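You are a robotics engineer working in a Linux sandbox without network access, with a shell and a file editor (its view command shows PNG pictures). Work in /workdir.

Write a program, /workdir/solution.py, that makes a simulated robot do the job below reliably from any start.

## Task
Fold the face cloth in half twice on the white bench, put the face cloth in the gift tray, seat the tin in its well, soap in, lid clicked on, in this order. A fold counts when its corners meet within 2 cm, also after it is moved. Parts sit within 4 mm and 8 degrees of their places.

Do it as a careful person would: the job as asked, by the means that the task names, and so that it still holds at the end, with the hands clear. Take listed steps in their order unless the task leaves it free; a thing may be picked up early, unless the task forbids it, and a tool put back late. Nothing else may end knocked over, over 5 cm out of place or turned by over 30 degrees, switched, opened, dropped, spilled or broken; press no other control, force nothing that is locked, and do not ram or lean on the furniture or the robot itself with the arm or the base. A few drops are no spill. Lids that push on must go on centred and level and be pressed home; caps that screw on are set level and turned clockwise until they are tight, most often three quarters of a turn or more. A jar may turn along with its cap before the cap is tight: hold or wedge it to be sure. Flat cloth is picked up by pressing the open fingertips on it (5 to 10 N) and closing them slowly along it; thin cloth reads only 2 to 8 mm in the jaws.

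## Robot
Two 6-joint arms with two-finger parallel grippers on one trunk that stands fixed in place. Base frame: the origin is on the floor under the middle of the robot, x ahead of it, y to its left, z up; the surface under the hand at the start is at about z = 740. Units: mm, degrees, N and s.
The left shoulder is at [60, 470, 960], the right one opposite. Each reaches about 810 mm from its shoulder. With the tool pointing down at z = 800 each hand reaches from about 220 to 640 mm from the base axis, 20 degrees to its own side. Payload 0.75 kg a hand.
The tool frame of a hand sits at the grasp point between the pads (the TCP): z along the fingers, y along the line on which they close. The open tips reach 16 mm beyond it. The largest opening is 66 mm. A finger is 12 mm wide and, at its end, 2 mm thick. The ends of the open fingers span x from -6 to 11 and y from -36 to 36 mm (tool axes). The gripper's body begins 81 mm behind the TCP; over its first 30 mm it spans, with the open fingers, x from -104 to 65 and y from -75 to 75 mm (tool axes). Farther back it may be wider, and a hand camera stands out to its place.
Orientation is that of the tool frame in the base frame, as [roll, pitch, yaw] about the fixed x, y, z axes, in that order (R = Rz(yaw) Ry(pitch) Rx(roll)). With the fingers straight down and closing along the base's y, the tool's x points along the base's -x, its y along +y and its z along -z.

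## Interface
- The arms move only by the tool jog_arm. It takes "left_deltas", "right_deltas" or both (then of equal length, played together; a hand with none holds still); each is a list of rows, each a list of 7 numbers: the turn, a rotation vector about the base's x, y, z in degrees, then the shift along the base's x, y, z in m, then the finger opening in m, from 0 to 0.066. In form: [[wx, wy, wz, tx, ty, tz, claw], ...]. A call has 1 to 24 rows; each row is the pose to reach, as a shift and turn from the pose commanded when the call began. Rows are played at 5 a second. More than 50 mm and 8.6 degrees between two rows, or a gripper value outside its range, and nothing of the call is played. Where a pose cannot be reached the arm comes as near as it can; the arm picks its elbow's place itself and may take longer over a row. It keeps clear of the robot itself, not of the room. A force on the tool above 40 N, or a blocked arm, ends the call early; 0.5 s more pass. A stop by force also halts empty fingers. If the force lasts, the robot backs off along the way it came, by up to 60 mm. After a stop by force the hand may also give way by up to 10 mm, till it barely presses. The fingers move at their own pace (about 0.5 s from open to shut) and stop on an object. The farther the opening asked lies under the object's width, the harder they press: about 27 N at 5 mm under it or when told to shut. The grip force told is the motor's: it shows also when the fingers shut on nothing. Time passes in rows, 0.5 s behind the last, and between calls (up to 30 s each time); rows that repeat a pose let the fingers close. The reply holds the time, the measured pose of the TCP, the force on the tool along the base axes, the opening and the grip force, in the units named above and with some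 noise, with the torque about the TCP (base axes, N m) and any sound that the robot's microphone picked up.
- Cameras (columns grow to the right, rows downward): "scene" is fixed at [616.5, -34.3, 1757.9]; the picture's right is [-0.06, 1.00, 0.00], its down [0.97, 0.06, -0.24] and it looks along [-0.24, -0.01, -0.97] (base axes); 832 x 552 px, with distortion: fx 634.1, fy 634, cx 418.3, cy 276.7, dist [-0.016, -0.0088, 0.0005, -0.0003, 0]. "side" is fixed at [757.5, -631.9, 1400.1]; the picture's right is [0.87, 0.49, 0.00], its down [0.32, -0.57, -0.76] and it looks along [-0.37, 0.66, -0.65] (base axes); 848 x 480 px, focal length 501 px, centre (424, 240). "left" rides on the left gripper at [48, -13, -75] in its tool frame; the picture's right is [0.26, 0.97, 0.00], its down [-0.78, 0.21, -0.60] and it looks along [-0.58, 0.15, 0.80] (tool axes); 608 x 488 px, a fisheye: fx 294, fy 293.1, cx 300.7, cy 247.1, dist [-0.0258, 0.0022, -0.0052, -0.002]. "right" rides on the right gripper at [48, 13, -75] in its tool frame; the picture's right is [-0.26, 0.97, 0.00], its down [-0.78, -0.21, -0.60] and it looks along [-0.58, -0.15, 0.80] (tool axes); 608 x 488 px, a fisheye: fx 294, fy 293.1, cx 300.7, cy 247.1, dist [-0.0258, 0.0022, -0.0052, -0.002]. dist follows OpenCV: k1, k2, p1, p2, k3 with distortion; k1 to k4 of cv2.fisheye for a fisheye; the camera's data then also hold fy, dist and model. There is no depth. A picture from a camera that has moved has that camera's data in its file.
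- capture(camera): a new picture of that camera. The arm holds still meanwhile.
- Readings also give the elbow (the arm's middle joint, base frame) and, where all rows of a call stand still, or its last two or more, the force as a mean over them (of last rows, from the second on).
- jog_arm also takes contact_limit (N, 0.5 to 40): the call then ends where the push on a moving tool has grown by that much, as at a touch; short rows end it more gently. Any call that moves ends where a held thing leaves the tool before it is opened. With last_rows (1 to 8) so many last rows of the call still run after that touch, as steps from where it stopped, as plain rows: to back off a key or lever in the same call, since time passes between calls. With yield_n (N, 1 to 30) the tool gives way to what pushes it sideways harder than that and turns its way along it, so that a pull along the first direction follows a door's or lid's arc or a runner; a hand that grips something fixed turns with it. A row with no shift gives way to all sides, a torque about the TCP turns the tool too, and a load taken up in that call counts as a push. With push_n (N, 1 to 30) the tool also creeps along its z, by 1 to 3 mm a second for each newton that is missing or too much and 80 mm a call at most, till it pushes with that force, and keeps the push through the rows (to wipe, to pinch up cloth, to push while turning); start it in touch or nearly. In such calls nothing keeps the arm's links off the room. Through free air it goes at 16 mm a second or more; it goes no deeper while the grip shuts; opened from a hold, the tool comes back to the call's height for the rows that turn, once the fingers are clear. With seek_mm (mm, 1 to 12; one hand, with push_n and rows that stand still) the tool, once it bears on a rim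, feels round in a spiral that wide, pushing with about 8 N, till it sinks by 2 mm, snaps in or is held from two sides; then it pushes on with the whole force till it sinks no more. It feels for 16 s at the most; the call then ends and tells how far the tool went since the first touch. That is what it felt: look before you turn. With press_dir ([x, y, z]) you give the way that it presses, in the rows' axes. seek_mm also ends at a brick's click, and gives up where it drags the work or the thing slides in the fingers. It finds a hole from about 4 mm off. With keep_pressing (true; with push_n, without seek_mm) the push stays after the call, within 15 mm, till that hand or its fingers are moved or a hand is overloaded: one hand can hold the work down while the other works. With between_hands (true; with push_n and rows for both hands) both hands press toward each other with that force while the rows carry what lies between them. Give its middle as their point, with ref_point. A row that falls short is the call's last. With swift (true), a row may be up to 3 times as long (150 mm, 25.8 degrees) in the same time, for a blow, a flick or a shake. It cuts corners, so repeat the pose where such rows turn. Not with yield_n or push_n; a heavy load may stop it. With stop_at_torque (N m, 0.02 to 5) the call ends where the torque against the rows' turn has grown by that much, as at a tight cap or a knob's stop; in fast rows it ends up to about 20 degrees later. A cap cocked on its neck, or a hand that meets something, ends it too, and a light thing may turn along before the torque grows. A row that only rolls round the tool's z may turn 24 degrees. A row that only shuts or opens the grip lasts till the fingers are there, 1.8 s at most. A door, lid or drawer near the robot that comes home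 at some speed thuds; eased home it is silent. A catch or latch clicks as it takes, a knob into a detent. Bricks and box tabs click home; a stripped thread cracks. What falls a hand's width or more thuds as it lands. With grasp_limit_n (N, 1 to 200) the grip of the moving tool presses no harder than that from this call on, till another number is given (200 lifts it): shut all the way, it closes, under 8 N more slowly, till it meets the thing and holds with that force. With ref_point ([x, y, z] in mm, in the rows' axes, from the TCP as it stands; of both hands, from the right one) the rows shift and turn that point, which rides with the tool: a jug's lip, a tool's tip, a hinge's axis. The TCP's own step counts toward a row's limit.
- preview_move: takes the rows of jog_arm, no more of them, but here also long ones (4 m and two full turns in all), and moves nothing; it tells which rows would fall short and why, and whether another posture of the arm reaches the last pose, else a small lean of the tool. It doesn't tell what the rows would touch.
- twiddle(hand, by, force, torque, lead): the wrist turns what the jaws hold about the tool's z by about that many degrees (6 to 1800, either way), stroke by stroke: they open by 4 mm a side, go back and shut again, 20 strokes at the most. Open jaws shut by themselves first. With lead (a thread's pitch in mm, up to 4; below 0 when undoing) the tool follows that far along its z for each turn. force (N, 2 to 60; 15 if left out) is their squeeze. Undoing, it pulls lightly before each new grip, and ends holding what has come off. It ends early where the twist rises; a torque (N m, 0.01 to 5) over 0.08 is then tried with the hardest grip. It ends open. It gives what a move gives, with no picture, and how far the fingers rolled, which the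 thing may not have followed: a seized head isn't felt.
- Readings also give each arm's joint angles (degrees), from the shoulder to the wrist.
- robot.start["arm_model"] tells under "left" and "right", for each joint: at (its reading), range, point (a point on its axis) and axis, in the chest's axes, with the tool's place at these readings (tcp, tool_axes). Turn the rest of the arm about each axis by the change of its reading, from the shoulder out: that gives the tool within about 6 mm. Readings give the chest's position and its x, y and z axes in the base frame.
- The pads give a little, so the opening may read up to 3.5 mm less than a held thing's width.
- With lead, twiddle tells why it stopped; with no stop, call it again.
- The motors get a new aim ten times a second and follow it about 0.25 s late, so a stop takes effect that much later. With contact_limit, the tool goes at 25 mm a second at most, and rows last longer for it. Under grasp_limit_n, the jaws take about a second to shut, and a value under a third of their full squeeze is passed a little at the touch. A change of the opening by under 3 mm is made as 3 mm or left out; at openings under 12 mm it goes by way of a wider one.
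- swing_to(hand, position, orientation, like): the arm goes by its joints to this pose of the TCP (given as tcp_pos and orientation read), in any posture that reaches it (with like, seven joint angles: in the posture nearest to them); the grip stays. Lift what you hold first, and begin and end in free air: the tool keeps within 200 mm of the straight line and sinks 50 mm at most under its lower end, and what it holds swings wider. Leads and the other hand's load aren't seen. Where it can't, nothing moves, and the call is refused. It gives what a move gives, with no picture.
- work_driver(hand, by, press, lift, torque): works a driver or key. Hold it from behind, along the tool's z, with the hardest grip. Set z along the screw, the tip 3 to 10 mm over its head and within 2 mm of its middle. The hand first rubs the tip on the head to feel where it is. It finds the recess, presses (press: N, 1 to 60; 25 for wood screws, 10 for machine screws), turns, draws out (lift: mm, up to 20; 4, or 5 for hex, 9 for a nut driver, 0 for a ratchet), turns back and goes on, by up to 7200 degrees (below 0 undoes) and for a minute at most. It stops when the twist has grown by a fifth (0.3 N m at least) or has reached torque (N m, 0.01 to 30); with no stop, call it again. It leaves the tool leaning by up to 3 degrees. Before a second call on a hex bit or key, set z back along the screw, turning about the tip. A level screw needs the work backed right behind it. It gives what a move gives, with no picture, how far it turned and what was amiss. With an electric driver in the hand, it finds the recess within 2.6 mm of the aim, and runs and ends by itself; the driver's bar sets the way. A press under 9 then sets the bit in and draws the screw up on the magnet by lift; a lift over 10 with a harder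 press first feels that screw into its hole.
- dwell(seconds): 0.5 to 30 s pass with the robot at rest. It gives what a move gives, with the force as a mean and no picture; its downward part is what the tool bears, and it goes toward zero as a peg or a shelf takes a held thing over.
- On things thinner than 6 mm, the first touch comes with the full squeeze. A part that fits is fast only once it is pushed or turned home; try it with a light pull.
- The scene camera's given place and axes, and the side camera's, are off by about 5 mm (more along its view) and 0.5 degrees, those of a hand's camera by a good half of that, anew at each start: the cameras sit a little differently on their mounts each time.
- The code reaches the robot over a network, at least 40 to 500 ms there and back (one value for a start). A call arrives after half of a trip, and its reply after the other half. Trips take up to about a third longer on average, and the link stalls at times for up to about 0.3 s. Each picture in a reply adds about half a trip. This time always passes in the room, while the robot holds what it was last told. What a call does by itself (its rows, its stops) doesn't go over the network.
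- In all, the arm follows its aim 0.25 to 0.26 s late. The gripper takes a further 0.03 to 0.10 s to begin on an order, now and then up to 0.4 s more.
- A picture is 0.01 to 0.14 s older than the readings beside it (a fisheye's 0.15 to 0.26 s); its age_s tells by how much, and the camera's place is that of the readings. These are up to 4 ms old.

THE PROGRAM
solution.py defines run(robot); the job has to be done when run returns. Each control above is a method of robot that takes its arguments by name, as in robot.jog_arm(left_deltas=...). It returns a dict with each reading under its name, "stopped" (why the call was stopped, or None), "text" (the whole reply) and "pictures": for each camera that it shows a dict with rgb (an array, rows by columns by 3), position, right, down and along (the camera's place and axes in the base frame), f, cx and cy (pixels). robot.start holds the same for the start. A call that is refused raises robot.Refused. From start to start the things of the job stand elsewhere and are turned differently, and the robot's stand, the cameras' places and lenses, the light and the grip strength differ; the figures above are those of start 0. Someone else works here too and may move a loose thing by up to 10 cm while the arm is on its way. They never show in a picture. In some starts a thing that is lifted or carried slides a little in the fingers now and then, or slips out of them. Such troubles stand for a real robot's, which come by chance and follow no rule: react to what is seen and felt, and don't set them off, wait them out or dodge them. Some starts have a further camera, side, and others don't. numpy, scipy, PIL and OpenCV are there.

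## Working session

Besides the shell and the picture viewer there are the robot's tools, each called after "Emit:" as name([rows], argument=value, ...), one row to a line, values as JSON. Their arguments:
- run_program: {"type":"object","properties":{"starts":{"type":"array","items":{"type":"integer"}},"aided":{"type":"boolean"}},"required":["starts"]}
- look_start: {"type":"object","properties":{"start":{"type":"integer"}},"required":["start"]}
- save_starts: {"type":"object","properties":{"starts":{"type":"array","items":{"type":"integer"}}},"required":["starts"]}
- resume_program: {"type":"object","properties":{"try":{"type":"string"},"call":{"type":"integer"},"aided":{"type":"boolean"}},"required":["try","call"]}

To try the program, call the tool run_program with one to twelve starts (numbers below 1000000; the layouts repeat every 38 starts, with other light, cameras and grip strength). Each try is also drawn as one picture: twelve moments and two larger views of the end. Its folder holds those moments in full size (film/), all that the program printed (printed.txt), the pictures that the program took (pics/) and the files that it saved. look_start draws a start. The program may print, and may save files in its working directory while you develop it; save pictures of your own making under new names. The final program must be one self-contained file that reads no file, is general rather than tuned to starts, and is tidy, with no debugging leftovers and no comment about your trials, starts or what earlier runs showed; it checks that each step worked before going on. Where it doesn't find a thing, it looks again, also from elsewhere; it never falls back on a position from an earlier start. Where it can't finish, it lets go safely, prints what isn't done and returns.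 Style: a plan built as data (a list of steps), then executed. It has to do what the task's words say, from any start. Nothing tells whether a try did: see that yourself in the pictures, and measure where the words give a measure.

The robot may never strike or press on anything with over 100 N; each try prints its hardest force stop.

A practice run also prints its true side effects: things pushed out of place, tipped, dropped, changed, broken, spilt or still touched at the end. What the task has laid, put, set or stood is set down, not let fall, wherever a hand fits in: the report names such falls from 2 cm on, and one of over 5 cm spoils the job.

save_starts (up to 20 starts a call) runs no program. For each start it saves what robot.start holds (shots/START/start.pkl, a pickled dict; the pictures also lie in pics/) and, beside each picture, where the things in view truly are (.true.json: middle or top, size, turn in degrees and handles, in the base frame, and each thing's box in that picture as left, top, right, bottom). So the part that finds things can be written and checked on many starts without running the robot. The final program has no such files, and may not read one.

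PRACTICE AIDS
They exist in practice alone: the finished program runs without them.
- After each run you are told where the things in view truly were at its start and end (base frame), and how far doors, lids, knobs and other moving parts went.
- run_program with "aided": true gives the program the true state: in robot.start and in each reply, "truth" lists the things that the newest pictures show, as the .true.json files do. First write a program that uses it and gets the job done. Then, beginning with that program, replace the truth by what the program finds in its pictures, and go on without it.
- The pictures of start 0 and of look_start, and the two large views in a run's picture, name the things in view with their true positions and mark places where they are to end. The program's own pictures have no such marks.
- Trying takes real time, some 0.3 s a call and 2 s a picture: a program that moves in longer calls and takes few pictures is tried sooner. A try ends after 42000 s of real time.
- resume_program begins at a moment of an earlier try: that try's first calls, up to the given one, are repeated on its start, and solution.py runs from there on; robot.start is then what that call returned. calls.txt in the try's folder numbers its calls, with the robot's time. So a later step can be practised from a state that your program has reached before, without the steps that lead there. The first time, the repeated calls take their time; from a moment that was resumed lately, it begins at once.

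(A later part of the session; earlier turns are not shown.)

```bash
cd /workdir; cat src/g_fold.py src/y_plan.py
```

```text
# ---------------------------------------------------------------- folding the cloth

CLOTH = 302.0         # side of the square
LAYER = 4.5           # thickness, lying
PINCHED_LAYER = 3.1   # thickness, in the jaws

# A hem is pinched with the outer finger this far outside it. It unrolls forward when it is let go, so the fingers
# stop short of the goal. The inner layers gain length in the second fold, which the shifts aside allow for.
Fold = namedtuple("Fold", "layers opening outside roll push short aside height release")
FIRST = Fold(layers=1, opening=40, outside=7, roll=3, push=6, short=35, aside=10, height=14, release=26)
SECOND = Fold(layers=2, opening=50, outside=8, roll=6, push=7, short=35, aside=-4, height=22, release=30)
ARC = ((136, 94), (96, 87), (60, 68), (32, 41), (12, 16), (0, 0))   # how far short of its goal and above it a hem travels


def lies_as(outline, length, breadth):
    """Whether the outline is about that of a rectangle of this size."""
    sides = sorted(cv2.minAreaRect(outline[:, :2].astype(np.float32))[1], reverse=True)
    note("size", sides, area_of(outline) / (length * breadth))
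    return np.all(np.abs(np.subtract(sides, (length, breadth)) - 5) < 28) and area_of(outline) > 0.8 * length * breadth


def survey_cloth(job, folds):
    """The outline of the cloth, which has to lie as after so many folds."""
    outline = job.search("cloth", lambda view: cloth_outline(view, (3.0, 6.0, 10.0)[folds]))
    if not lies_as(outline, CLOTH / 2 ** (folds // 2), CLOTH / 2 ** ((folds + 1) // 2)):
        raise Trouble("the cloth does not lie %s" % ("spread out", "folded once", "folded twice")[folds])
    return outline


def check_unmoved(job, outline):
    """Whatever the hands leave in sight of the cloth has to be within its outline."""
    now = cloth_outline(job.rig.look("scene"), outline[0, 2] - BENCH)
    polygon = outline[:, :2].astype(np.float32)
    beyond = [] if now is None else [-cv2.pointPolygonTest(polygon, tuple(point), True) for point in now[::4, :2].tolist()]
    note("unmoved", len(beyond), np.sort(beyond)[-8:])
    if np.sum(np.greater(beyond, 7)) > 6:
        raise Trouble("the cloth has moved")


def check_hold(job, hands, layers):
    if any(job.rig.arms[hand].width < 0.62 * PINCHED_LAYER * layers for hand in hands):
        raise Trouble("the fingers do not hold all of the cloth")


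def edge_point(outline, point, outward):
    """Where the outline ends in that direction, on the line through the point."""
    band = outline[np.abs((outline - point) @ np.cross(UP, outward)) < 6]
    return level(point + outward * np.max((band - point) @ outward), BENCH) if len(band) else level(point, BENCH)


def folding_site(scene, outline):
    """The place of the cloth's far left corner for folding: close to the left shoulder and clear of the other things."""
    near_edge, right_edge = bench_edges(scene, outline)
    things = clutter(scene)
    things = things[(things[:, 0] > near_edge + 20) & (things[:, 1] > outline[:, 1].mean())]
    site = np.array([max(near_edge + 148, 425), max(right_edge + 322, 50), BENCH])
    while site[1] > right_edge + 309 and np.sum(np.all((things - site)[:, :2] < 45, 1)) >= 4:
        site[1] -= 4
    return site


def pinch(job, outline, grips, fold):
    """Lowers the open fingers onto the cloth, presses and closes them along it."""
    rig = job.rig
    rig.go({hand: [moved(pose, UP * (LAYER * fold.layers + 16))] for hand, pose in grips.items()},
           within=2, opening=fold.opening, hold=1)
    check_unmoved(job, outline)
    for hand, pose in grips.items():
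        arm, press = rig.arms[hand], dict(push_n=fold.push, press_dir=[0, 0, -1])
        rig.follow({hand: [moved(arm.pose, UP * (pose[2, 3] + fold.layers - arm.pose[2, 3]))]}, step=6)
        for _ in range(4):
            height = arm.pose[2, 3]
            rig.grip([hand], fold.opening, 3, **press)
            if height - arm.pose[2, 3] < 2 and arm.force[2] > fold.push - 1:
                break
        closing = [[0.0] * 6 + [share * fold.opening / 1000] for share in (1, 0.8, 0.6, 0.4, 0)]
        rig.jog({hand: closing}, grasp_limit_n=200, **press)


def fold_away(job):
    """The first fold: both hands take the near corners, draw the cloth within reach and lay them on the far ones."""
    rig = job.rig
    outline = survey_cloth(job, 0)
    corners, site = corners_of(outline), folding_site(job.scene, outline)
    across = unit(corners[0] - corners[1])
    ahead, grips = np.cross(across, UP), {}
    for hand, corner in zip(HANDS, corners):
        point = edge_point(outline, corner - SIDE[hand] * across * 20, -ahead) + ahead * (FIRST.opening / 2 - FIRST.outside)
        grips[hand] = reaching(rig.arms[hand], point, azimuth_of(ahead) - 90 * SIDE[hand], 10, SIDE[hand] * FIRST.roll)
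    rig.follow({hand: [moved(grips[hand], UP * 110)] for hand in HANDS}, opening=FIRST.opening)
    pinch(job, outline, grips, FIRST)
    taut_span = (rig.left.tips - rig.right.tips) @ across + 10
    aside = ((rig.left.tips + rig.right.tips) / 2 - corners[:2].mean(0)) @ across + FIRST.aside
    job.way_down = {hand: [moved(grips[hand], UP * 8)] for hand in HANDS}
    rig.follow({hand: [moved(grips[hand], UP * 45)] for hand in HANDS}, step=15)
    probe(job, "lift1")
    check_hold(job, HANDS, 1)

    def hem(middles, azimuth):
        return {hand: [reaching(rig.arms[hand], middle + heading(azimuth + 90 * SIDE[hand]) * taut_span / 2,
                                azimuth - 90 * SIDE[hand], 10) for middle in middles] for hand in HANDS}

    job.way_down = hem([site + (-back - FIRST.short, -CLOTH / 2, height + FIRST.height) for back, height in ARC], 0)
    rig.follow(hem([site + (-169, -CLOTH / 2, 30), site + (-204, -CLOTH / 2, 125)], 0), step=20, hold=1)
    drawn = cloth_outline(rig.look("scene"))
    if drawn is None:
        raise Trouble("the cloth is out of sight")
    far = dict(zip(HANDS, corners_of(drawn, 0)[:1:-1]))
    across = unit(far["left"] - far["right"])
    ahead = np.cross(across, UP)
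    goal = level((far["left"] + far["right"]) / 2, BENCH + FIRST.height) - ahead * FIRST.short + across * aside
    probe(job, "drag", (np.array([far["right"], far["left"]]), site))
    lay_hem(job, hem([goal - ahead * back + UP * height for back, height in ARC], azimuth_of(ahead)), far, ahead)


def lay_hem(job, arcs, far, ahead):
    """Takes the hem along its arcs, follows the far corners where they slide ahead, and lets go."""
    rig, slid = job.rig, dict.fromkeys(HANDS, 0.0)
    shallow = {hand: np.interp(rig.arms[hand].width, [2.65, 2.95], [15, 0]) for hand in HANDS}   # a thin hold unrolls less

    def stations(first):
        return {hand: [moved(pose, ahead * (shallow[hand] + slid[hand])) for pose in arcs[hand][first:]] for hand in HANDS}

    job.way_down = stations(-1)
    rig.go(stations(0), step=20, hold=1)
    for _ in range(4):
        ends = {hand: cloth_end(rig.look(hand), far[hand], ahead, -SIDE[hand] * np.arange(4, 30, 2)) or 0.0 for hand in HANDS}
        note("ends", ends, shallow)
        if max(ends[hand] - slid[hand] for hand in HANDS) < 4:
            break
        slid = {hand: max(ends[hand], slid[hand]) for hand in HANDS}
        rig.go(stations(-2), step=15, hold=1)
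    probe(job, "down1", slid)
    job.way_down = {}
    rig.grip(HANDS, FIRST.release)
    rig.follow({hand: [moved(stations(-1)[hand][0], ahead * 5 + UP * 25), arcs[hand][2]] for hand in HANDS}, step=20)


def fold_across(job):
    """The second fold: the right hand takes the middle of the right edge and lays it on the left one."""
    rig, arm = job.rig, job.rig.right
    outline = survey_cloth(job, 1)
    corners = corners_of(outline)
    probe(job, "fold1", corners)
    across = unit(corners[3] - corners[2])
    ahead = np.cross(across, UP)
    point = edge_point(outline, corners[2] - ahead * 71, -across) + across * (SECOND.opening / 2 - SECOND.outside)
    grip = reaching(arm, point, azimuth_of(ahead), 0, SECOND.roll)
    rig.follow({"right": [moved(grip, UP * 90)], "left": [job.aim("left", corners[3] - across * 10, 220, -15, 25)]},
               opening=SECOND.opening)
    pinch(job, outline, {"right": grip}, SECOND)
    stagger = np.clip(np.linalg.norm(corners[3] - corners[2]) - CLOTH, 0, 14)   # the top layer hides so much of the goal
    offset = (ahead * ((arm.tips - corners[2]) @ ahead + SECOND.aside) - across * (SECOND.short + 0.7 * stagger)
              + UP * SECOND.height)
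    job.way_down = {"right": [moved(grip, UP * 12)]}
    rig.follow({"right": [moved(grip, UP * 35 + across * 20)]}, step=15)
    probe(job, "lift2")
    check_hold(job, ["right"], 2)

    def hem(stations):
        return {"right": [reaching(arm, corner + offset - across * back + UP * height, azimuth_of(ahead))
                          for back, height in stations]}

    corner, rest = level(corners[3], BENCH), ARC[-2:]
    job.way_down = hem(rest)
    rig.follow(hem(((205, 55), (175, 78)) + ARC[:-2]), step=20, hold=1)
    for _ in range(3):
        view = rig.look("left")
        corner = corner + across * (cloth_end(view, corner + UP * 3, across, np.arange(8, 30, 2)) or 0.0)
        corner = corner + ahead * (cloth_end(view, corner + UP * 6, ahead, -np.arange(6, 22, 2)) or 0.0)
        gap = corner + offset - arm.tips
        probe(job, "aim2", (corner, gap))
        if gap @ across < 4.5 and gap[2] > -15:
            break
        rig.follow(hem(rest), step=15, hold=1)
        rest = ARC[-1:]
    probe(job, "down2")
    job.way_down = {}
    rig.grip(["right"], SECOND.release)
    rig.follow(hem(((-5, 25), (40, 90))), step=20)


def cloth_is_halved(job):
    return survey_cloth(job, 1) is not None


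def cloth_is_quartered(job):
    return survey_cloth(job, 2) is not None


# ---------------------------------------------------------------- carrying the cloth
#
# The open corner, where all four layers end, has a frame: x runs across its left edge into the cloth, y out over its far edge.

SCOOP_GAP = 14.5                                # height of the fingertip that pins the layers
SCOOP_OPENINGS = np.arange(63.0, 23.0, -3.0)
CORNER_IN_TRAY = frame((COMPARTMENT_X - 68, 76, TRAY_FLOOR))
# How far in from its place and how high the corner is held, and how much flatter than it was taken, from hanging to laid.
DRAPE = ((119, 215, 22), (110, 168, 22), (83, 130, 22), (53, 92, 22), (26, 56, 22), (0, 23, 11))


def open_corner(job, outline):
    """The open corner's frame, on the bench or on the floor of the tray."""
    in_tray = np.all(np.abs(place(inverse(job.tray), outline.mean(0))[:2]) < TRAY_HALF)
    corners = corners_of(outline, azimuth_of(job.tray[:3, 1]) if in_tray else 0)
    azimuth = azimuth_of(corners[2] + corners[3] - corners[0] - corners[1])
    return frame(level(outer_corner(outline, azimuth + 45), BENCH + TRAY_FLOOR * in_tray), turn(UP * (azimuth - 90)))


def scooping(corner, lean):
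    """Poses in which the upper fingertip stays on the cloth while the lower one slides in under its edge."""
    rolls = -np.degrees(np.arcsin(SCOOP_GAP / (SCOOP_OPENINGS + 2)))
    return [corner @ tool_pose((53.4, -24, SCOOP_GAP), 90, lean, roll, np.add(FINGERTIPS, (0, -opening / 2, 0)))
            for opening, roll in zip(SCOOP_OPENINGS, rolls)]


def clamp_corner(job, outline, scoop):
    """The left hand takes all four layers by their faces."""
    rig, arm = job.rig, job.rig.left
    rig.follow({"left": [tilted_into_reach(arm, moved(scoop[0], UP * 110)), moved(scoop[0], UP * 50)]},
               step=40, opening=SCOOP_OPENINGS[0], grasp_limit_n=200)
    rig.settle("left", moved(scoop[0], UP * 24), within=2, tries=2)
    probe(job, "hover3", None)
    check_unmoved(job, outline)
    rig.follow({"left": scoop[:1]}, step=5, hold=1)
    for _ in range(4):
        height = arm.pose[2, 3]
        rig.press("left", 4, [arm.opening] * 3)
        if height - arm.pose[2, 3] < 1.5:
            break
    probe(job, "touch3", None)
    rig.trace("left", [moved(pose, UP * (arm.pose[2, 3] - scoop[0][2, 3])) for pose in scoop], SCOOP_OPENINGS)
    probe(job, "under3", None)
    rig.grip(["left"], 0, 3)
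    probe(job, "pinch3", None)


def draping(arm, corner, lean):
    """The poses that let the hanging cloth down and draw it out, until its open corner is above this frame."""
    grip, inward = scooping(corner, lean)[-1], corner[:3, :3] @ heading(-45)
    steps = [np.r_[inward * back + UP * height, -corner[:3, 1] * flatter] for back, height, flatter in DRAPE]
    return [tilted_into_reach(arm, nudged(grip, step, place(grip, FINGERTIPS))) for step in steps]


def carry_cloth(job):
    """Lifts the folded cloth by its open corner and lays it into the tray's compartment."""
    rig, arm = job.rig, job.rig.left
    outline = survey_cloth(job, 2)
    update_tray(job, job.scene)
    corner = open_corner(job, outline)
    probe(job, "fold2", corner)
    lean = arm.least_lean(lambda lean: [moved(scooping(each, lean)[end], UP * 30)
                                        for each in (corner, job.tray @ CORNER_IN_TRAY) for end in (0, -1)])
    clamp_corner(job, outline, scooping(corner, lean))
    way_back = draping(arm, corner, lean)
    job.way_down = {"left": way_back[-1:]}
    rig.follow({"left": way_back[:-3:-1]}, step=15, hold=1)
    probe(job, "lift3", corner)
    check_hold(job, ["left"], 4)
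    job.way_down = {"left": way_back}
    rig.follow({"left": way_back[-3::-1]}, step=18, hold=3)
    probe(job, "hang3", corner)
    for _ in range(4):
        corner = job.tray @ CORNER_IN_TRAY
        path = draping(arm, corner, lean)
        rig.follow({"left": [arm.raised_to(path[0][2, 3]), path[0]]}, step=22, hold=2)
        if update_tray(job, rig.look("scene")) < 8:
            break
    else:
        raise Trouble("the tray does not stay in place")
    job.way_down = {"left": path[-1:]}
    rig.follow({"left": path[1:]}, step=15, hold=2)
    probe(job, "down3", corner)
    job.way_down = {}
    rig.grip(["left"], OPEN, 3)
    probe(job, "open3", corner)
    rig.follow({"left": [moved(arm.pose, UP * 30 - corner[:3, 0] * 15), tilted_into_reach(arm, moved(arm.pose, UP * 100))]}, step=15)
    probe(job, "carried", corner)


def cloth_is_in_tray(job):
    outline = survey_cloth(job, 2)
    update_tray(job, job.scene)
    spread = np.abs(place(inverse(job.tray), outline)[:, :2] - (COMPARTMENT_X, 0)).max(0)
    note("in tray", spread)
    return np.all(spread < (DIVIDER_X - COMPARTMENT_X + 3, TRAY_HALF[1] - 3))


# ---------------------------------------------------------------- the plan

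Step = namedtuple("Step", "name action check tries")

PLAN = [
    Step("get to know the left arm", calibrate_left, None, 4),
    Step("get to know the right arm", calibrate_right, None, 4),
    Step("fold the cloth once", fold_away, cloth_is_halved, 4),
    Step("fold the cloth a second time", fold_across, cloth_is_quartered, 4),
    Step("lay the cloth in the tray", carry_cloth, cloth_is_in_tray, 4),
    Step("seat the tin in its well", seat_tin, tin_is_seated, 5),
    Step("put the soap in the tin", add_soap, soap_is_in, 5),
    Step("set the lid on the tin", set_lid, lid_is_set, 5),
    Step("click the lid on", click_lid, lid_has_clicked, 4),
]


def guarded(job, step, function):
    """Calls a step's action or check. Returns whether that went without trouble, and its result."""
    try:
        return True, function(job)
    except Trouble as trouble:
        print("%s: %s" % (step.name, trouble))
        job.let_go_safely()
        return False, None


def carry_out(job, step):
    """Tries a step until its check is passed, and tells whether it was."""
    for _ in range(step.tries):
        done, _ = guarded(job, step, step.action)
        if step.check:
            _, done = guarded(job, step, step.check)
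        if done:
            return True
        print("%s: not achieved in this attempt" % step.name)
    return False


def run(robot):
    job, to_do = Job(robot), list(PLAN)
    while to_do and carry_out(job, to_do[0]):
        to_do.pop(0)
    job.let_go_safely()
    print("Not done: %s." % "; ".join(step.name for step in to_do) if to_do else "All done.")
```

```bash
cd /workdir; cat src/h_pack.py; cat dev/x20.py dev/x19.py dev/hooks.py
```

```text
# ---------------------------------------------------------------- packing the tin

CARRY_HEIGHT = 46.0   # of a part's foot above the bench


def righting(pose):
    """The least turn that stands the pose's z axis upright."""
    return turn(unit(np.cross(pose[:3, 2], UP) + 1e-12) * tilt_of(pose))


def lean_of(pose):
    return 180 - tilt_of(pose)


def facing(pose):
    return azimuth_of(pose[:3, 1]) - 90


def hull_of(part, pose):
    ring = circle(part.radius + 1.5, 1.0, count=12).points
    return place(pose, np.vstack([ring, ring - UP * (part.height + 2)]))


def well_point(job, height):
    return level(place(job.tray, (WELL_X, 0, 0)), BENCH + height)


def well_azimuth(job):
    """The way the left hand faces at the well."""
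    square = azimuth_of(job.tray[:3, 0]) + 90
    return square + np.clip(wrapped(job.rig.left.toward(well_point(job, 0)) - square), -45, 45)


def grasp_pose(part, pose, azimuth, lean):
    return frame(pose[:3, 3], righting(pose).T) @ tool_pose(-UP * part.depth, azimuth, lean, point=FINGERTIPS)


def holding(held, top, azimuth):
    """The tool pose that has the held part upright with its top at this point."""
    rotation = righting(held)
    rotation = turn(UP * (azimuth - facing(rotation))) @ rotation
    return frame(top - rotation @ held[:3, 3], rotation)


def best_azimuth(job, part, pose, lean, obstacles):
    """The way to face a part that suits the arm's joints and leaves the fingers room."""
    arm = job.rig.left

    def merit(swing):
        grasp = grasp_pose(part, pose, arm.toward(pose[:3, 3]) + swing, lean)
        fingers = place(grasp, [(5, side * 37, z) for side in (-1, 1) for z in (16, 0)])
        room = np.linalg.norm(obstacles[:, None, :2] - fingers[:, :2], axis=2).min()
        return min(arm.margin([moved(grasp, UP * 90), grasp]), 18) + 2 * min(room, 14) - abs(swing) / 15

    return arm.toward(pose[:3, 3]) + max(range(-100, 101, 20), key=merit)


def likely_spots(job, part, scene):
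    """Where the part may be: where it was let go, where the scene camera sees its like, and what a look along the bench shows."""
    if part.name in job.let_go_at:
        yield job.let_go_at.pop(part.name)
    for spot in spots(scene, part, Chart(BENCH + part.height + 3, 2.0), 5, 40):
        yield spot
    for y in np.arange(-140, 281, 140) + job.tray[1, 3]:
        target = np.array([job.near_edge + 90, y, BENCH + part.height + 3])
        job.rig.follow({"left": [job.aim("left", target, 190)]}, step=44, opening=OPEN, hold=2)
        yield from spots(job.rig.look("left"), part, Chart.around(target, 170, 1.5), 2, 40)


def spot_part(job, part):
    """Finds a part from afar and makes sure of it from above. Returns its pose and the hand's azimuth and lean for it."""
    rig, arm = job.rig, job.rig.left
    job.park()
    scene = rig.look("scene")
    update_tray(job, scene)
    lean = 3 + arm.least_lean(lambda lean: [tool_pose(well_point(job, height), well_azimuth(job), lean, point=FINGERTIPS)
                                            for height in (15, 90)], 15)
    others = [spot for each in (SOAP, LID) if each is not part
              for spot in spots(scene, each, Chart(BENCH + each.height + 3, 2.0), 1)]
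    walls = place(job.tray, np.vstack([edge.points for edge in tray_edges(UP)[5:]]))
    obstacles = np.vstack([walls] + [circle(LID.radius, 0).points + spot for spot in others])
    for spot in likely_spots(job, part, scene):
        note("spot", spot)
        if spot[0] < job.near_edge or any(np.linalg.norm((spot - other)[:2]) < 25 for other in others):
            continue
        above = moved(grasp_pose(part, frame(spot), best_azimuth(job, part, frame(spot), lean, obstacles), lean), UP * 85)
        if arm.margin([above]) < -20:
            continue
        rig.follow({"left": [above]}, step=44, opening=OPEN, hold=2)
        fit = find_part(rig.look("left"), part, spot, 60)
        probe(job, "spot", (part.name, fit))
        if fit:
            return fit.pose, best_azimuth(job, part, fit.pose, lean, obstacles), lean
    raise Trouble("the %s was not found" % part.name)


def fetch(job, part):
    """Picks a part up with the lean that the hand needs at the well. Returns its pose in the tool frame."""
    rig, arm = job.rig, job.rig.left
    pose, azimuth, lean = spot_part(job, part)
    rig.follow({"left": [moved(grasp_pose(part, pose, azimuth, lean), UP * 65)]})
    for _ in range(3):
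        rig.settle("left", moved(grasp_pose(part, pose, azimuth, lean), pose[:3, 2] * (part.depth + 9)), within=1.5, tries=3)
        fit = fit_part(rig.look("left"), part, pose, 0.7)
        probe(job, "hover", (part.name, fit))
        if fit.support < 0.5:
            raise Trouble("the %s has moved" % part.name)
        pose, before = fit.pose, pose
        if np.linalg.norm(pose[:3, 3] - before[:3, 3]) < 2.5:
            break
    grasp = grasp_pose(part, pose, azimuth, lean)
    rig.follow({"left": [grasp]}, step=6, hold=1)
    rig.grip(["left"], 0, grasp_limit_n=part.squeeze)
    probe(job, "gripped", (part.name, Fit(pose, 1, 1)))
    if not holds(arm, part):
        raise Trouble("the %s was missed" % part.name)
    job.way_down = {"left": [moved(grasp, UP * CARRY_HEIGHT), grasp]}
    return inverse(arm.pose) @ pose


def holds(arm, part):
    return abs(arm.width + 1 - 2 * part.radius) < 5


def in_hand(job, view, part, held):
    """Where the part now sits in the fingers. The view is masked where the part covers it."""
    arm = job.rig.left
    for doubt in (0.6, 1.8):
        fit = fit_part(view, part, arm.pose @ held, doubt)
        probe(job, "held", (part.name, fit))
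        if fit.support > 0.6 and holds(arm, part):
            view.hide(hull_of(part, fit.pose))
            return inverse(arm.pose) @ fit.pose
    raise Trouble("the %s has slipped" % part.name)


def sight_mouth(job, view, part):
    """The middle of the mouth that the part goes to, from a close view, or None if the tray is not where it was."""
    tray = fit_tray([view], job.tray, [4, 4, 1.5, 0.5, 0.5, 1.5], well_point(job, BLOCK_HEIGHT))
    mouth = fit_shape([view], part.mouth_edges, tray.pose @ frame((WELL_X, 0, part.mouth)), [0.7, 0.7, 0.3, 0.01, 0.01, 0.01], (5, 3, 2))
    probe(job, "well", (tray, mouth))
    if tray.support < 0.6 or mouth.support < 0.5:
        return None
    job.tray = upright(tray.pose)
    return mouth.pose[:3, 3]


def bring_to_well(job, part, held):
    """Carries the part round the cloth and centres it just above the mouth. Returns the hold and the mouth's middle."""
    rig, arm = job.rig, job.rig.left
    height = BENCH + CARRY_HEIGHT + part.height
    rig.follow({"left": [holding(held, level(place(arm.pose, held[:3, 3]), height), facing(arm.pose))]}, step=14)
    for attempt in range(3):
        beside = holding(held, level(place(job.tray, (WELL_X - 20, -TRAY_HALF[1] - 40, 0)), height), well_azimuth(job))
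        if attempt:
            rig.follow({"left": [beside]}, step=26, hold=1)
            update_tray(job, rig.look("scene"))
        above = holding(held, well_point(job, max(part.mouth + 24, CARRY_HEIGHT) + part.height), well_azimuth(job))
        if not arm.reaches(above, -6):
            raise Trouble("the well is out of reach with this hold")
        rig.follow({"left": [beside, above]}, step=26, hold=2)
        view = rig.look("left")
        held = in_hand(job, view, part, held)
        mouth = sight_mouth(job, view, part)
        for _ in range(3):
            if mouth is None:
                break
            rig.settle("left", holding(held, mouth + UP * (part.height + 5), well_azimuth(job)), within=0.9)
            view = rig.look("left")
            held = in_hand(job, view, part, held)
            tray = fit_shape([view], tray_edges, job.tray, [2, 2, 1.5, 0.5, 0.5, 0.5], (8, 5, 3, 2), mouth)
            foot = arm.pose @ held @ frame(-UP * part.height)
            note("miss", foot[:3, 3] - mouth, tilt_of(foot), "tray", tray.support, place(tray.pose, (WELL_X, 0, part.mouth)) - mouth)
            if tray.support < 0.55 or np.linalg.norm(place(tray.pose, (WELL_X, 0, part.mouth)) - mouth) > 3.5:
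                rig.follow({"left": [above]}, step=14)
                break
            if np.hypot(*(foot[:2, 3] - mouth[:2])) < 1.3 and tilt_of(foot) < 2.5:
                return held, mouth
    raise Trouble("the %s could not be centred" % part.name)


def lower(job, held, part, point):
    """Takes the held part's foot straight down to a point, and returns by how much it stays above that."""
    rig, arm = job.rig, job.rig.left
    rig.follow({"left": [holding(held, point + UP * part.height, facing(arm.pose))]}, step=3, hold=2)
    return place(arm.pose @ held, -UP * part.height)[2] - point[2]


def let_go(job, part, held):
    rig, arm = job.rig, job.rig.left
    job.way_down, job.let_go_at[part.name] = {}, place(arm.pose, held[:3, 3])
    rig.grip(["left"], min(2 * part.radius + 7, OPEN), 3)
    probe(job, "opened", (part.name, None))
    rig.follow({"left": [moved(arm.pose, UP * 22)]}, step=7)


def view_well(job):
    """A close view of the well, and the pose that the top of the seated tin has in it."""
    rig = job.rig
    for _ in range(3):
        rig.follow({"left": [reaching(rig.left, well_point(job, 80), well_azimuth(job), 20)]}, opening=OPEN, hold=2)
        view = rig.look("left")
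        tray = fit_tray([view], job.tray, [4, 4, 1.5, 0.5, 0.5, 1.5], well_point(job, BLOCK_HEIGHT))
        if tray.support > 0.55:
            return view, tray.pose @ frame((WELL_X, 0, TIN_TOP))
        job.park()
        update_tray(job, rig.look("scene"))
    raise Trouble("the well was not found")


def rim_in_place(view, seat):
    rim = fit_shape([view], rim_edges, seat, [1, 1, 2, 2, 2, 0.01], (6, 4, 3, 2))
    note("rim", rim.support, rim.pose[:3, 3] - seat[:3, 3], tilt_of(rim.pose))
    return rim.support > 0.6 and np.linalg.norm(rim.pose[:3, 3] - seat[:3, 3]) < 3.5 and tilt_of(rim.pose) < 5


def lid_on_tin(job):
    """The lid's pose, and how far its top is from where it is when clicked on. None where it does not lie on the tin."""
    view, seat = view_well(job)
    fit = find_part(view, LID, place(seat, UP * LID_RISE), 20)
    probe(job, "seated", ("lid", fit))
    if fit is None or np.linalg.norm(fit.pose[:3, 3] - seat[:3, 3]) > 16:
        return None
    note("lid", fit.pose[:3, 3] - place(seat, UP * LID_RISE), tilt_of(fit.pose))
    return fit.pose, fit.pose[:3, 3] - place(seat, UP * LID_RISE)


def seat_tin(job):
    held = fetch(job, TIN)
    for _ in range(4):
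        held, mouth = bring_to_well(job, TIN, held)
        short = lower(job, held, TIN, mouth - UP * (BLOCK_HEIGHT - TRAY_FLOOR + 1))
        note("short", short)
        if short > 4.5:
            job.rig.grip(["left"], 0, 6, push_n=8, press_dir=[0, 0, -1], seek_mm=4)
        if place(job.rig.left.pose @ held, -UP * TIN.height)[2] < mouth[2] - 6:
            return let_go(job, TIN, held)
    raise Trouble("the tin does not go into its well")


def tin_is_seated(job):
    return rim_in_place(*view_well(job))


def add_soap(job):
    """Sinks the soap into the tin until the fingertips are just above the rim, and lets it go."""
    arm, held = job.rig.left, fetch(job, SOAP)
    for _ in range(4):
        held, mouth = bring_to_well(job, SOAP, held)
        depth = arm.tips[2] - place(arm.pose @ held, -UP * SOAP.height)[2] - 3
        short = lower(job, held, SOAP, mouth - UP * depth)
        note("short", short, depth)
        if short < depth - 4:
            return let_go(job, SOAP, held)
    raise Trouble("the soap does not go into the tin")


def soap_is_in(job):
    view, seat = view_well(job)
    found = spots(view, SOAP, Chart.around(seat[:3, 3], 60, 1.0), 1)
    return rim_in_place(view, seat) and any(np.linalg.norm(spot - seat[:3, 3]) < 8 for spot in found)


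def set_lid(job):
    held, job.rig.sounds = fetch(job, LID), ""
    for _ in range(5):
        held, mouth = bring_to_well(job, LID, held)
        short = lower(job, held, LID, mouth - UP * 5)
        note("short", short)
        if short < 2.5:
            return let_go(job, LID, held)
    raise Trouble("the lid does not go over the rim")


def lid_is_set(job):
    return lid_on_tin(job) is not None


def click_lid(job):
    """Presses on the middle of the lid, harder and harder until it snaps. A lid that lies askew is only nudged level."""
    rig, arm = job.rig, job.rig.left
    found = lid_on_tin(job)
    if found is None:
        raise Trouble("the lid is not on the tin")
    lid = found[0]
    touch = reaching(arm, lid[:3, 3] + UP * 5, well_azimuth(job), 12)
    rig.grip(["left"], 0, grasp_limit_n=200)
    rig.settle("left", touch, within=1.5)
    rig.follow({"left": [moved(touch, -UP * 6)]}, step=2)
    for force in (19, 26, 32) if tilt_of(lid) < 5 else (8,):
        rig.press("left", force, [0] * 12)
        note("press", force, rig.sounds)
        if "snap" in rig.sounds:
            break
    rig.press("left", 1, [0] * 8)
    rig.follow({"left": [moved(arm.pose, UP * 25)]}, step=7)


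def lid_has_clicked(job):
    found = lid_on_tin(job)
    return found is not None and "snap" in job.rig.sounds and tilt_of(found[0]) < 5 and np.linalg.norm(found[1]) < 3.5
LOOKS.update(pinch3=['left'],down3=['left'],open3=['left'],carried=['left'])
P.update(pin=59.4,tip=22,twist=0,rise=26,last=11)
SCOOP_OPENINGS = np.arange(66.0, 23.0, -3.0)
def scooping(corner, lean):
    rolls = -np.degrees(np.arcsin(SCOOP_GAP / (SCOOP_OPENINGS + 2)))
    return [corner @ tool_pose((P['pin'], -24, SCOOP_GAP), 90, lean, roll, np.add(FINGERTIPS, (0, -opening / 2, 0)))
            for opening, roll in zip(SCOOP_OPENINGS, rolls)]
def draping(arm, corner, lean):
    grip, inward, out = scooping(corner, lean)[-1], corner[:3, :3] @ heading(-45), []
    tips = place(grip, FINGERTIPS)
    for back, height, _ in DRAPE:
        if back == 0: height = P['rise']
        flatter = P['last'] if back == 0 else min(P['tip'], 27) if height < 60 else P['tip']
        twisted = nudged(grip, np.r_[0, 0, 0, grip[:3, 2] * P['twist'] * np.interp(height, [30, 56, 92], [0, 0.6, 1])], tips)
        out.append(tilted_into_reach(arm, nudged(twisted, np.r_[inward * back + UP * height, -corner[:3, 1] * flatter], tips)))
    return out
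def experiment(job):
    t0=_time.time()
    carry_cloth(job); survey_cloth(job,2); probe(job,'end'); print('real %d s'%(_time.time()-t0))
def experiment(job):
    prepare(job)
    for step in PLAN[2:]:
        if not carry_out(job,step): print('FAILED',step.name); break
    job.let_go_safely(); probe(job,'end')


# ---- dev hooks
import pickle, builtins, sys, traceback, time as _time
np.set_printoptions(precision=1, suppress=True, linewidth=200)
_OUT = open('out.txt', 'w')
def note(*a): builtins.print(*a, file=_OUT, flush=True)
class Spy:
    def __init__(s, robot):
        s.robot, s.start, s.Refused, s.log, s.truth, s.time = robot, robot.start, robot.Refused, [], {}, 0
        s.take(robot.start)
    def take(s, r):
        tr = r.get('truth')
        if isinstance(tr, dict): tr = tr['things']
        for t in tr or []:
            if 'centre' in t or t['name'] == 'white bench': s.truth[t['name']] = t
        s.time = r.get('time', s.time)
    def __getattr__(s, name):
        def call(**k):
            r = getattr(s.robot, name)(**k); s.take(r)
            s.log.append((name, k, r))
            if name == 'capture': note(len(s.log), 'capture', k['camera'])
            else:
                hs = [h for h in HANDS if h + '_deltas' in k]
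                note(len(s.log), name, 't', r.get('time'), {a: b for a, b in k.items() if 'deltas' not in a} or '',
                     *['%s n%d %s F%s w%s' % (h[0], len(k[h + '_deltas']), np.array(r[h + '_tcp_pos']), np.array(r[h + '_force']), r[h + '_grip_width']) for h in hs], r['stopped'] or '')
            return r
        return call
LAYOUTS={(528, -172): 0, (504, -229): 1, (535, -55): 2, (547, -192): 3, (502, -126): 4, (569, -114): 5, (519, -187): 6, (561, -174): 7, (515, -216): 8, (456, -69): 9, (541, -204): 10, (516, -167): 11, (496, -126): 12, (450, -85): 13, (570, -78): 14, (480, -226): 15, (510, -221): 16, (486, -248): 17, (524, -122): 18, (516, -221): 19, (559, -143): 20, (504, -21): 21, (517, -96): 22, (467, -146): 23, (525, -134): 24, (550, -177): 25, (521, -64): 26, (471, -132): 27, (498, -128): 28, (501, -223): 29, (464, -2): 30, (434, -138): 31, (486, -108): 32, (501, -93): 33, (495, -196): 34, (539, -171): 35, (533, -148): 36, (532, -252): 37}
def layout():
    c=[t for t in (SPY.start['truth']['things'] if isinstance(SPY.start['truth'],dict) else SPY.start['truth']) if t['name']=='face cloth'][0]['centre']
    return LAYOUTS[min(LAYOUTS,key=lambda k:abs(k[0]-c[0])+abs(k[1]-c[1]))]
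def run(robot):
    global SPY
    SPY = Spy(robot); job = Job(SPY); SPY.job = job; SPY.extra = {}
    try: experiment(job)
    except Exception: builtins.print(traceback.format_exc().split('\n')[-2][-200:]); note(traceback.format_exc())
    finally:
        for e in SPY.log:
            for p in e[2].get('pictures', {}).values(): p.pop('rgb', None)
        cal = {h: (a.offsets, a.shift, a.mount) for h, a in job.rig.arms.items()}
        st = {**SPY.start, "pictures": {c: {k: v for k, v in p.items() if k != "rgb"} for c, p in SPY.start["pictures"].items()}}
        pickle.dump(dict(start=st, log=SPY.log, cal=cal, fixed=job.rig.fixed, tray=job.tray, extra=SPY.extra), open('log.pkl', 'wb'))
def prepare(job):
    calibrate_left(job); t=SPY.truth['gift tray']; SPY.W=job.tray@inverse(frame(level(t['centre'],740),turn(UP*t['yaw']))); SPY.W=frame(job.tray[:3,3]-level(t['centre'],740))
    calibrate_right(job); tcorners(); note('cal',job.rig.right.offsets,job.rig.right.shift,SPY.W[:3,3])
ORDER=[]
def tcorners():
    c=np.array(SPY.truth['face cloth']['own_corners'],float)
    if not ORDER:
        a=np.degrees(np.arctan2(*(c-c.mean(0))[:,[1,0]].T)); ORDER.extend(int(np.argmin(np.abs(wrapped(a-t)))) for t in (135,-135,-45,45))
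    return place(SPY.W,c[ORDER])
def I(a): return ' '.join('%d'%round(x) for x in np.ravel(a))
NAMES={'tin':'soap tin','soap':'round soap','lid':'soap tin lid'}
LOOKS={}; P={}
def probe(job,tag,data=None):
    job=SPY.job; rig=job.rig
    if tag in('spot','hover','gripped','held','well','opened','seated'):
        arm=rig.left; SPY.extra.setdefault('parts',[]).append((tag,len(SPY.log),arm.pose,arm.width,[tuple(d) if isinstance(d,Fit) else d for d in data],dict(SPY.truth)))
        if tag=='well' or NAMES[data[0]] not in SPY.truth: return
        t=SPY.truth['gift tray']; T=SPY.W@frame(level(t['centre'],740),turn(UP*t['yaw']))
        name,f=data[:2]; t=SPY.truth[NAMES[name]]; h={'tin':28,'soap':24,'lid':13}[name]; c=place(SPY.W,t['centre'])
        note('##',tag,name,'true',c,'tilt',t['tilt'],'in tray',place(inverse(T),c+UP*h/2),'tips-top',arm.tips-c-UP*h/2,
             *(['fit-true',place(f.pose,(0,0,-h/2))-c,'tilt %.1f sup %.2f seen %.2f'%(tilt_of(f.pose),f.support,f.seen)] if f else ['nofit'])); return
    for c in LOOKS.get(tag,[]): rig.look(c)
    c=tcorners(); tips={h:a.tips for h,a in rig.arms.items()}
    SPY.extra.setdefault('probe',[]).append((tag,len(SPY.log),c,tips,{h:a.width for h,a in rig.arms.items()},data,SPY.truth['face cloth']['top_z'],dict(P),{h:a.pose for h,a in rig.arms.items()}))
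    note('##',tag,c.round().tolist())
    if tag in('fold2','carried','end'): print(tag[0]+'%d'%np.linalg.norm(c[:,None,:2]-c[:,:2],axis=2).max(),end=' ')
```

```bash
cd /workdir; cat src/c_parts.py src/d_cloth.py src/f_cal.py
```

```text
# ---------------------------------------------------------------- the round parts

def drum_outline(eye, radius, height, rounding, channel, sign):
    """The silhouette of an upright drum with rounded edges whose top centre is the origin."""
    ring = circle(radius - rounding, 0, channel, sign)
    out, sight = unit(ring.points), unit(eye - ring.points + UP * height / 2)
    facing = (out * sight).sum(1, keepdims=True)
    normals = unit(out * np.abs(sight[:, 2:]) - UP * facing)
    points = ring.points - UP * np.where(facing > 0, height - rounding, rounding) + rounding * normals
    edges = [ring._replace(points=points)]
    if np.hypot(*eye[:2]) > 1.5 * radius:
        for side in (-1, 1):
            foot = radius * heading(azimuth_of(eye) + side * np.degrees(np.arccos(radius / np.hypot(*eye[:2]))))
            edges.append(line(*[foot - UP * rounding, foot - UP * (height - rounding)][::-side], 5, channel, sign))
    return edges


def tin_edges(eye):
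    return [circle(TIN_BORE, 0, "shade", 1, count=72)] + drum_outline(eye, TIN.radius, TIN.height, 0.3, "tone", 0)


def rim_edges(_eye):
    """The tin in its well mirrors the wood, so only its rim shows."""
    return [circle(TIN_BORE, 0, "shade", 1, count=90), circle(TIN.radius, 0, "brown", 1, count=90)]


def well_edges(_eye):
    return [circle(WELL_RADIUS, 0, count=90)]


def soap_edges(eye):
    return drum_outline(eye, SOAP.radius, SOAP.height, 5.4, "gold", -1)


def lid_edges(eye):
    ring = [circle(LID_RING[0], 0, "gold", 1), circle(LID_RING[1], 0, "gold", -1)]
    return ring + drum_outline(eye, LID.radius, LID.height, 0.5, "tone", 0)


def band(cell, inner, outer):
    """A kernel that averages over a ring, and the outward direction in each of its cells."""
    x, y = np.meshgrid(*[np.arange(-int(40 / cell), int(40 / cell) + 1) * cell] * 2)
    ring = ((np.hypot(x, y) >= inner) & (np.hypot(x, y) <= outer)).astype(np.float32)
    return ring / ring.sum(), np.arctan2(y, x).astype(np.float32)


def ring_mean(image, cell, inner, outer):
    return cv2.filter2D(image.astype(np.float32), -1, band(cell, inner, outer)[0])


def soap_evidence(view, chart):
    gold = np.clip((view.at(view.yellow * view.clear, chart.points) - 0.19) / 0.07, 0, 1)
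    return ring_mean(gold, chart.cell, 0, 18) - ring_mean(gold, chart.cell, 28, 36)


def lid_evidence(view, chart):
    yellow = view.at(view.yellow * view.clear, chart.points)
    ridge = cv2.morphologyEx(yellow, cv2.MORPH_TOPHAT, np.ones((int(10 / chart.cell) | 1,) * 2))
    gold = np.clip(ridge / 0.05 - 0.2, 0, 1)
    not_metal = ring_mean(yellow > 0.22, chart.cell, 0, 13) + ring_mean(view.at(view.light, chart.points) < 0.4, chart.cell, 0, 22)
    return 1.3 * (ring_mean(gold, chart.cell, 18, 22) - ring_mean(gold, chart.cell, 0, 14) - not_metal
                  - 0.5 * ring_mean(gold, chart.cell, 25, 27))


def tin_evidence(view, chart):
    shade, clear = view.at(view.shade, chart.points), cv2.erode(view.at(view.clear, chart.points), np.ones((5, 5)))
    slope_y, slope_x = np.gradient(cv2.GaussianBlur(shade, (0, 0), 0.8), chart.cell)
    size = (slope_x ** 2 + slope_y ** 2 + 0.006 ** 2) / np.maximum(clear, 1e-6)
    kernel, outward = band(chart.cell, TIN.radius - 3, TIN.radius + 1)
    round_edge = (cv2.filter2D(((slope_x ** 2 - slope_y ** 2) / size).astype(np.float32), -1, kernel * np.cos(2 * outward))
                  + cv2.filter2D((2 * slope_x * slope_y / size).astype(np.float32), -1, kernel * np.sin(2 * outward)))
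    not_metal = (view.at(view.yellow, chart.points) > 0.08) | (view.at(view.teal, chart.points) > 0.2) | (shade < 0.55)
    return 1.3 * round_edge - 2 * ring_mean(not_metal, chart.cell, 0, 22)


# A part's frame lies at the middle of its top. The fingertips take it at depth below that, and tilt is what is
# allowed for in pictures. It goes into or onto a mouth that lies this high above the bench and has these edges.
Part = namedtuple("Part", "name radius height depth squeeze tilt evidence edges mouth mouth_edges")
TIN = Part("tin", 26.0, 28.0, 12.0, 14.0, 7.0, tin_evidence, tin_edges, BLOCK_HEIGHT, well_edges)
SOAP = Part("soap", 22.0, 24.0, 13.5, 20.0, 0.01, soap_evidence, soap_edges, TIN_TOP, rim_edges)
LID = Part("lid", 28.0, 13.0, 9.5, 18.0, 7.0, lid_evidence, lid_edges, TIN_TOP, rim_edges)


def spots(view, part, chart, most=3, apart=12):
    """The likeliest places of a part's top, best first."""
    evidence, found = part.evidence(view, chart), []
    while len(found) < most:
        _, peak, _, cell = cv2.minMaxLoc(evidence)
        if peak < 0.25:
            break
        found.append(chart.world(cell))
        cv2.circle(evidence, cell, int(apart / chart.cell), 0, -1)
    return found


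def fit_part(view, part, guess, doubt=1.0):
    step, spread = np.zeros(6), doubt * np.array([3, 3, 2.5, part.tilt, part.tilt, 0.01])
    for _ in range(2):
        step = scan_shape(view, part.edges, guess, spread, step)
    return fit_shape([view], part.edges, guess, spread, (3, 2, 2), start=step)


def find_part(view, part, near, radius):
    """The best fit of a part that stands about upright within radius of a point, or None."""
    fits = [fit_part(view, part, frame(spot)) for spot in spots(view, part, Chart.around(near, radius + 40, 1.0))]
    fit = max((each for each in fits if each.seen > 0.6), key=lambda each: each.support, default=None)
    return fit if fit and fit.support > 0.5 else None


def tilt_of(pose):
    return float(np.degrees(np.arccos(np.clip(pose[2, 2], -1, 1))))


# ---------------------------------------------------------------- the cloth and the bench

def cloth_mask(view, points):
    """Which of the points the cloth covers in the view."""
    teal, green = (view.at(image, points) for image in (view.teal, view.green))
    sure = (teal > 0.12) & view.sees(points)
    if sure.sum() < 50:
        return np.zeros_like(sure)
    share = 0.5 if view.fisheye else 0.8
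    return ((teal > share * np.median(teal[sure])) | (green > 0.5 * np.median(green[sure]))) & view.sees(points)


def cloth_outline(view, height=3.0):
    """Points round the largest teal patch, anticlockwise and about 1 mm apart, or None."""
    chart = Chart(BENCH + height, 1.0)
    patch = cv2.morphologyEx(cloth_mask(view, chart.points).astype(np.uint8), cv2.MORPH_OPEN, np.ones((3, 3)))
    contour = max(cv2.findContours(patch, cv2.RETR_EXTERNAL, cv2.CHAIN_APPROX_NONE)[0], key=cv2.contourArea, default=None)
    return chart.world(contour[::-1, 0]) if contour is not None and cv2.contourArea(contour) > 3000 else None


def cloth_end(view, point, outward, lanes):
    """How far beyond the point the cloth ends, on lines that lie these distances to its left. None where that is hidden."""
    along = np.arange(-50.0, 60.0, 0.5)
    points = point + np.cross(UP, outward) * np.asarray(lanes, float)[:, None, None] + outward * along[:, None]
    cloth, bare = cloth_mask(view, points), view.sees(points) & (view.at(view.light, points) > 0.45)
    last = len(along) - 1 - np.argmax(cloth[:, ::-1], 1)
    ends = [along[k] for lane, k in enumerate(last) if k > 4 and cloth[lane, k - 4] and bare[lane, k + 8:k + 32].any()]
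    return float(np.median(ends)) if len(ends) >= 3 else None


def outline_edge(outline):
    tangents = unit(np.roll(outline, -4, 0) - np.roll(outline, 4, 0) + 1e-9)
    return Edge(outline[::8], tangents[::8], "green", -1)


def area_of(outline):
    return cv2.contourArea(outline[:, :2].astype(np.float32))


def corners_of(outline, azimuth=None):
    """The near left, near right, far right and far left corner of an outline that is about square to the azimuth."""
    if azimuth is None:
        azimuth = (cv2.minAreaRect(outline[:, :2].astype(np.float32))[2] + 45) % 90 - 45
    corners = []
    for diagonal in (135, -135, -45, 45):
        index = np.argmax(outline @ heading(azimuth + diagonal))
        sides = [cv2.fitLine(outline[(index + way * np.arange(8, 40)) % len(outline), :2].astype(np.float32),
                             cv2.DIST_HUBER, 0, 0.01, 0.01).ravel() for way in (-1, 1)]
        normals = np.array([[-side[1], side[0]] for side in sides], float)
        crossing = np.linalg.lstsq(normals, [normal @ side[2:] for normal, side in zip(normals, sides)], rcond=None)[0]
        sharp = np.linalg.norm(crossing - outline[index, :2]) < 10
        corners.append(level(crossing, outline[index, 2]) if sharp else outline[index])
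    return np.array(corners)


def outer_corner(outline, outward):
    """The right-angled corner that just encloses all layers where the outline points that way."""
    axes = turn(UP * (outward - 45))
    tip = outline[np.argmax(outline @ heading(outward))]
    return axes @ (outline[np.linalg.norm(outline - tip, axis=1) < 30] @ axes).max(0)


def bench_edges(view, inside):
    """The x of the bench's near edge and the y of its right edge, given points that lie on the bench."""
    chart = Chart(BENCH, 2.0)
    light, seen = view.at(view.light, chart.points), view.sees(chart.points)
    found = []
    for axis in (0, 1):
        places = chart.points[0, :, 0] if axis == 0 else chart.points[:, 0, 1]
        before, after = (np.roll(light, shift, 1 - axis) for shift in (1, -1))
        rise = np.clip(after - before - 0.02, 0, 0.15) * np.roll(seen, 5, 1 - axis) * (np.roll(light, -4, 1 - axis) > 0.6)
        length = rise.sum(axis) / 0.15 * chart.cell * (places < inside[:, axis].min() - 3) * (places > places[5])
        found.append(places[np.argmax(length)] if length.max() > 100 else inside[:, axis].min())
    return found


def clutter(view):
    """Points of the bench plane that are covered by something other than the cloth."""
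    chart = Chart(BENCH, 3.0)
    light, yellow, teal = (view.at(image, chart.points) for image in (view.light, view.yellow, view.teal))
    near_cloth = cv2.dilate((teal > 0.1).astype(np.uint8), np.ones((7, 7))) > 0
    covered = ((light < 0.58) | (yellow > 0.08)) & ~near_cloth & view.sees(chart.points)
    return chart.points[cv2.morphologyEx(covered.astype(np.uint8), cv2.MORPH_OPEN, np.ones((2, 2))) > 0]


# ---------------------------------------------------------------- getting ready

class Job:
    """The robot and what is known about the work so far."""

    def __init__(self, robot):
        self.rig = Rig(robot)
        self.tray = self.scene = self.near_edge = None
        self.way_down = {}    # for each hand that holds something: poses that lead to a place for putting it down
        self.let_go_at = {}   # for each part that was taken to the well: where its top was left

    def let_go_safely(self):
        """Sets down what the hands hold, opens them and takes them away."""
        rig, way_down, self.way_down = self.rig, self.way_down, {}
        with suppress(Trouble):
            for hand in way_down:
                rig.grip([hand], 0)
            if any(rig.arms[hand].width > 2 for hand in way_down):
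                rig.follow({hand: [rig.arms[hand].raised_to(poses[0][2, 3])] + poses for hand, poses in way_down.items()}, step=16, hold=2)
        for hand, arm in rig.arms.items():
            with suppress(Trouble):
                rig.grip([hand], min(arm.width + 24, OPEN), 3)
                self.park([hand])

    def park(self, hands=HANDS):
        """Lifts the hands and takes them out to their own sides, clear of the work and of the cameras' view."""
        goals = {}
        for hand in hands:
            arm = self.rig.arms[hand]
            rest = tool_pose(level(arm.shoulder + [280, SIDE[hand] * 10, 0], BENCH + 230), 0)
            if self.rig.distance(hand, rest) > 25:
                goals[hand] = [arm.raised_to(BENCH + 130), rest]
        if goals:
            self.rig.follow(goals, step=44, hold=1)

    def aim(self, hand, target, distance, swing=0.0, lean=10):
        """A pose within reach whose camera has the target in the free part of its picture."""
        arm = self.rig.arms[hand]
        for extra in range(0, 300, 20):
            for angle in range(lean, 51, 2):
                pose = tool_pose(target, arm.toward(target) + swing, angle,
                                 point=(30 - 0.22 * (distance + extra + 75), 0, distance + extra))
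                if arm.reaches(pose, 8):
                    return pose
        raise Trouble("no view within reach")

    def overviews(self):
        """Views of the bench with the hands out of the way: from the scene camera, then from each hand."""
        self.park()
        self.scene = self.rig.look("scene")
        yield self.scene
        for hand in HANDS:
            self.rig.follow({hand: [self.aim(hand, np.array([520, SIDE[hand] * 170, BENCH]), 330)]}, step=44, hold=2)
            view = self.rig.look(hand)
            self.park([hand])
            yield view

    def search(self, name, locate):
        for view in self.overviews():
            found = locate(view)
            if found is not None:
                return found
        raise Trouble("the %s was not found" % name)


def update_tray(job, scene):
    """Finds the tray anew where arm and cloth leave it in sight, and returns by how much it has moved."""
    covered = (scene.teal > 0.1) | ((scene.light < 0.4) & (scene.warm < 0.1))
    covered = cv2.dilate(cv2.morphologyEx(covered.astype(np.uint8), cv2.MORPH_OPEN, np.ones((4, 4))), np.ones((5, 5)))
    view, before = scene.posed(scene.pose), job.tray
    view.clear = scene.clear * (1 - covered)
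    fit = find_tray(view, [15, 15, 0.5, 0.1, 0.1, 5], azimuth_of(job.tray[:3, 0]))
    if fit:
        job.tray = upright(fit.pose)
    return np.linalg.norm(step_between(before, job.tray))


def sight(job, hand, target, locate):
    """Views a landmark from three sides. Returns the joints and its pose in the camera's frame for each.

    The fingers in these pictures show how the camera sits on the hand.
    """
    rig, arm = job.rig, job.rig.arms[hand]
    views = []
    for swing, lean, distance in ((0, 20, 200), (25, 30, 230), (-25, 14, 220)):
        rig.follow({hand: [job.aim(hand, target, distance, swing, lean)]}, step=44, opening=OPEN, hold=2)
        views.append((rig.look(hand, mask=False), arm.joints))
    job.park([hand])
    fingers = fit_shape([view.posed(arm.stated_mount) for view, _ in views], finger_edges, np.eye(4),
                        [2.5] * 3 + [0.2] * 3, (28, 20, 12, 8, 5, 3, 2), arm.stated_mount[:3, 3])
    if fingers.support < 0.6:
        raise Trouble("the %s fingers were not recognised" % hand)
    arm.mount = inverse(fingers.pose) @ arm.stated_mount
    sightings = []
    for view, joints in views:
        view.pose = arm.true_pose(joints) @ arm.mount
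        for body in finger_bodies(OPEN):
            view.hide(place(arm.true_pose(joints), body))
        fit = locate(view)
        if fit and fit.support > 0.55 and fit.seen > 0.4:
            sightings.append((joints, inverse(view.pose) @ fit.pose))
    if len(sightings) < 2:
        raise Trouble("the %s hand did not see its landmark" % hand)
    return sightings


def adjust(arm, sightings, landmark, freedom):
    """Learns the arm's errors from sightings of a landmark on the bench, and returns where that truly lies."""
    mount = arm.mount

    def located(x):
        return nudged(landmark, np.array([x[0], x[1], 0, 0, 0, x[2]]))

    def misfit(x):
        arm.offsets, arm.shift, arm.mount = x[3:9], x[9:12], nudged(mount, x[12:])
        gaps = [step_between(arm.true_pose(joints) @ arm.mount @ seen, located(x)) for joints, seen in sightings]
        return (np.array(gaps) / [0.7, 0.7, 0.7, 0.2, 0.2, 0.2]).ravel()

    spread = freedom + [0.5, 0.4, 0.4, 2, 2, 2] + [3] * 3 + [0.4] * 3 + [0.2] * 3
    x = np.zeros(len(spread))
    for scale in (100, 10, 2):
        x = solve(misfit, x, spread, scale, rounds=3)
    if np.abs(misfit(x)).max() > 8:
        arm.offsets, arm.shift = np.zeros(6), np.zeros(3)
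        raise Trouble("the %s hand's views do not agree" % arm.hand)
    return located(x)


def calibrate_left(job):
    """Learns how the left arm and the scene camera are off, with the tray as their common landmark."""
    rig = job.rig
    rough = job.search("tray", lambda view: find_tray(view, [15, 15, 8, 0.5, 0.5, 5]))
    yaw = azimuth_of(rough.pose[:3, 0])
    guess = upright(rough.pose)
    sightings = sight(job, "left", guess[:3, 3], lambda view: find_tray(view, [20, 20, 15, 3, 3, 5], yaw))
    job.tray = adjust(rig.left, sightings, guess, [8, 8, 1])
    scene = rig.look("scene")
    fit = fit_tray([scene], job.tray, [5, 5, 8, 0.5, 0.5, 0.5], scene.pose[:3, 3])
    if fit.support < 0.55:
        raise Trouble("the tray has moved")
    rig.fixed["scene"] = job.tray @ inverse(fit.pose) @ scene.pose


def calibrate_right(job):
    """Learns how the right arm is off, with the cloth as the landmark."""
    outline = job.search("cloth", cloth_outline)
    job.near_edge = bench_edges(job.scene, outline)[0]
    landmark = frame(outline.mean(0))
    edges = [outline_edge(outline - outline.mean(0))]
    sightings = sight(job, "right", landmark[:3, 3], lambda view: fit_shape(
        [view], lambda _eye: edges, landmark, [20, 20, 15, 3, 3, 5], (45, 30, 15, 8, 4, 3, 2)))
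    adjust(job.rig.right, sightings, landmark, [1, 1, 0.2])
```

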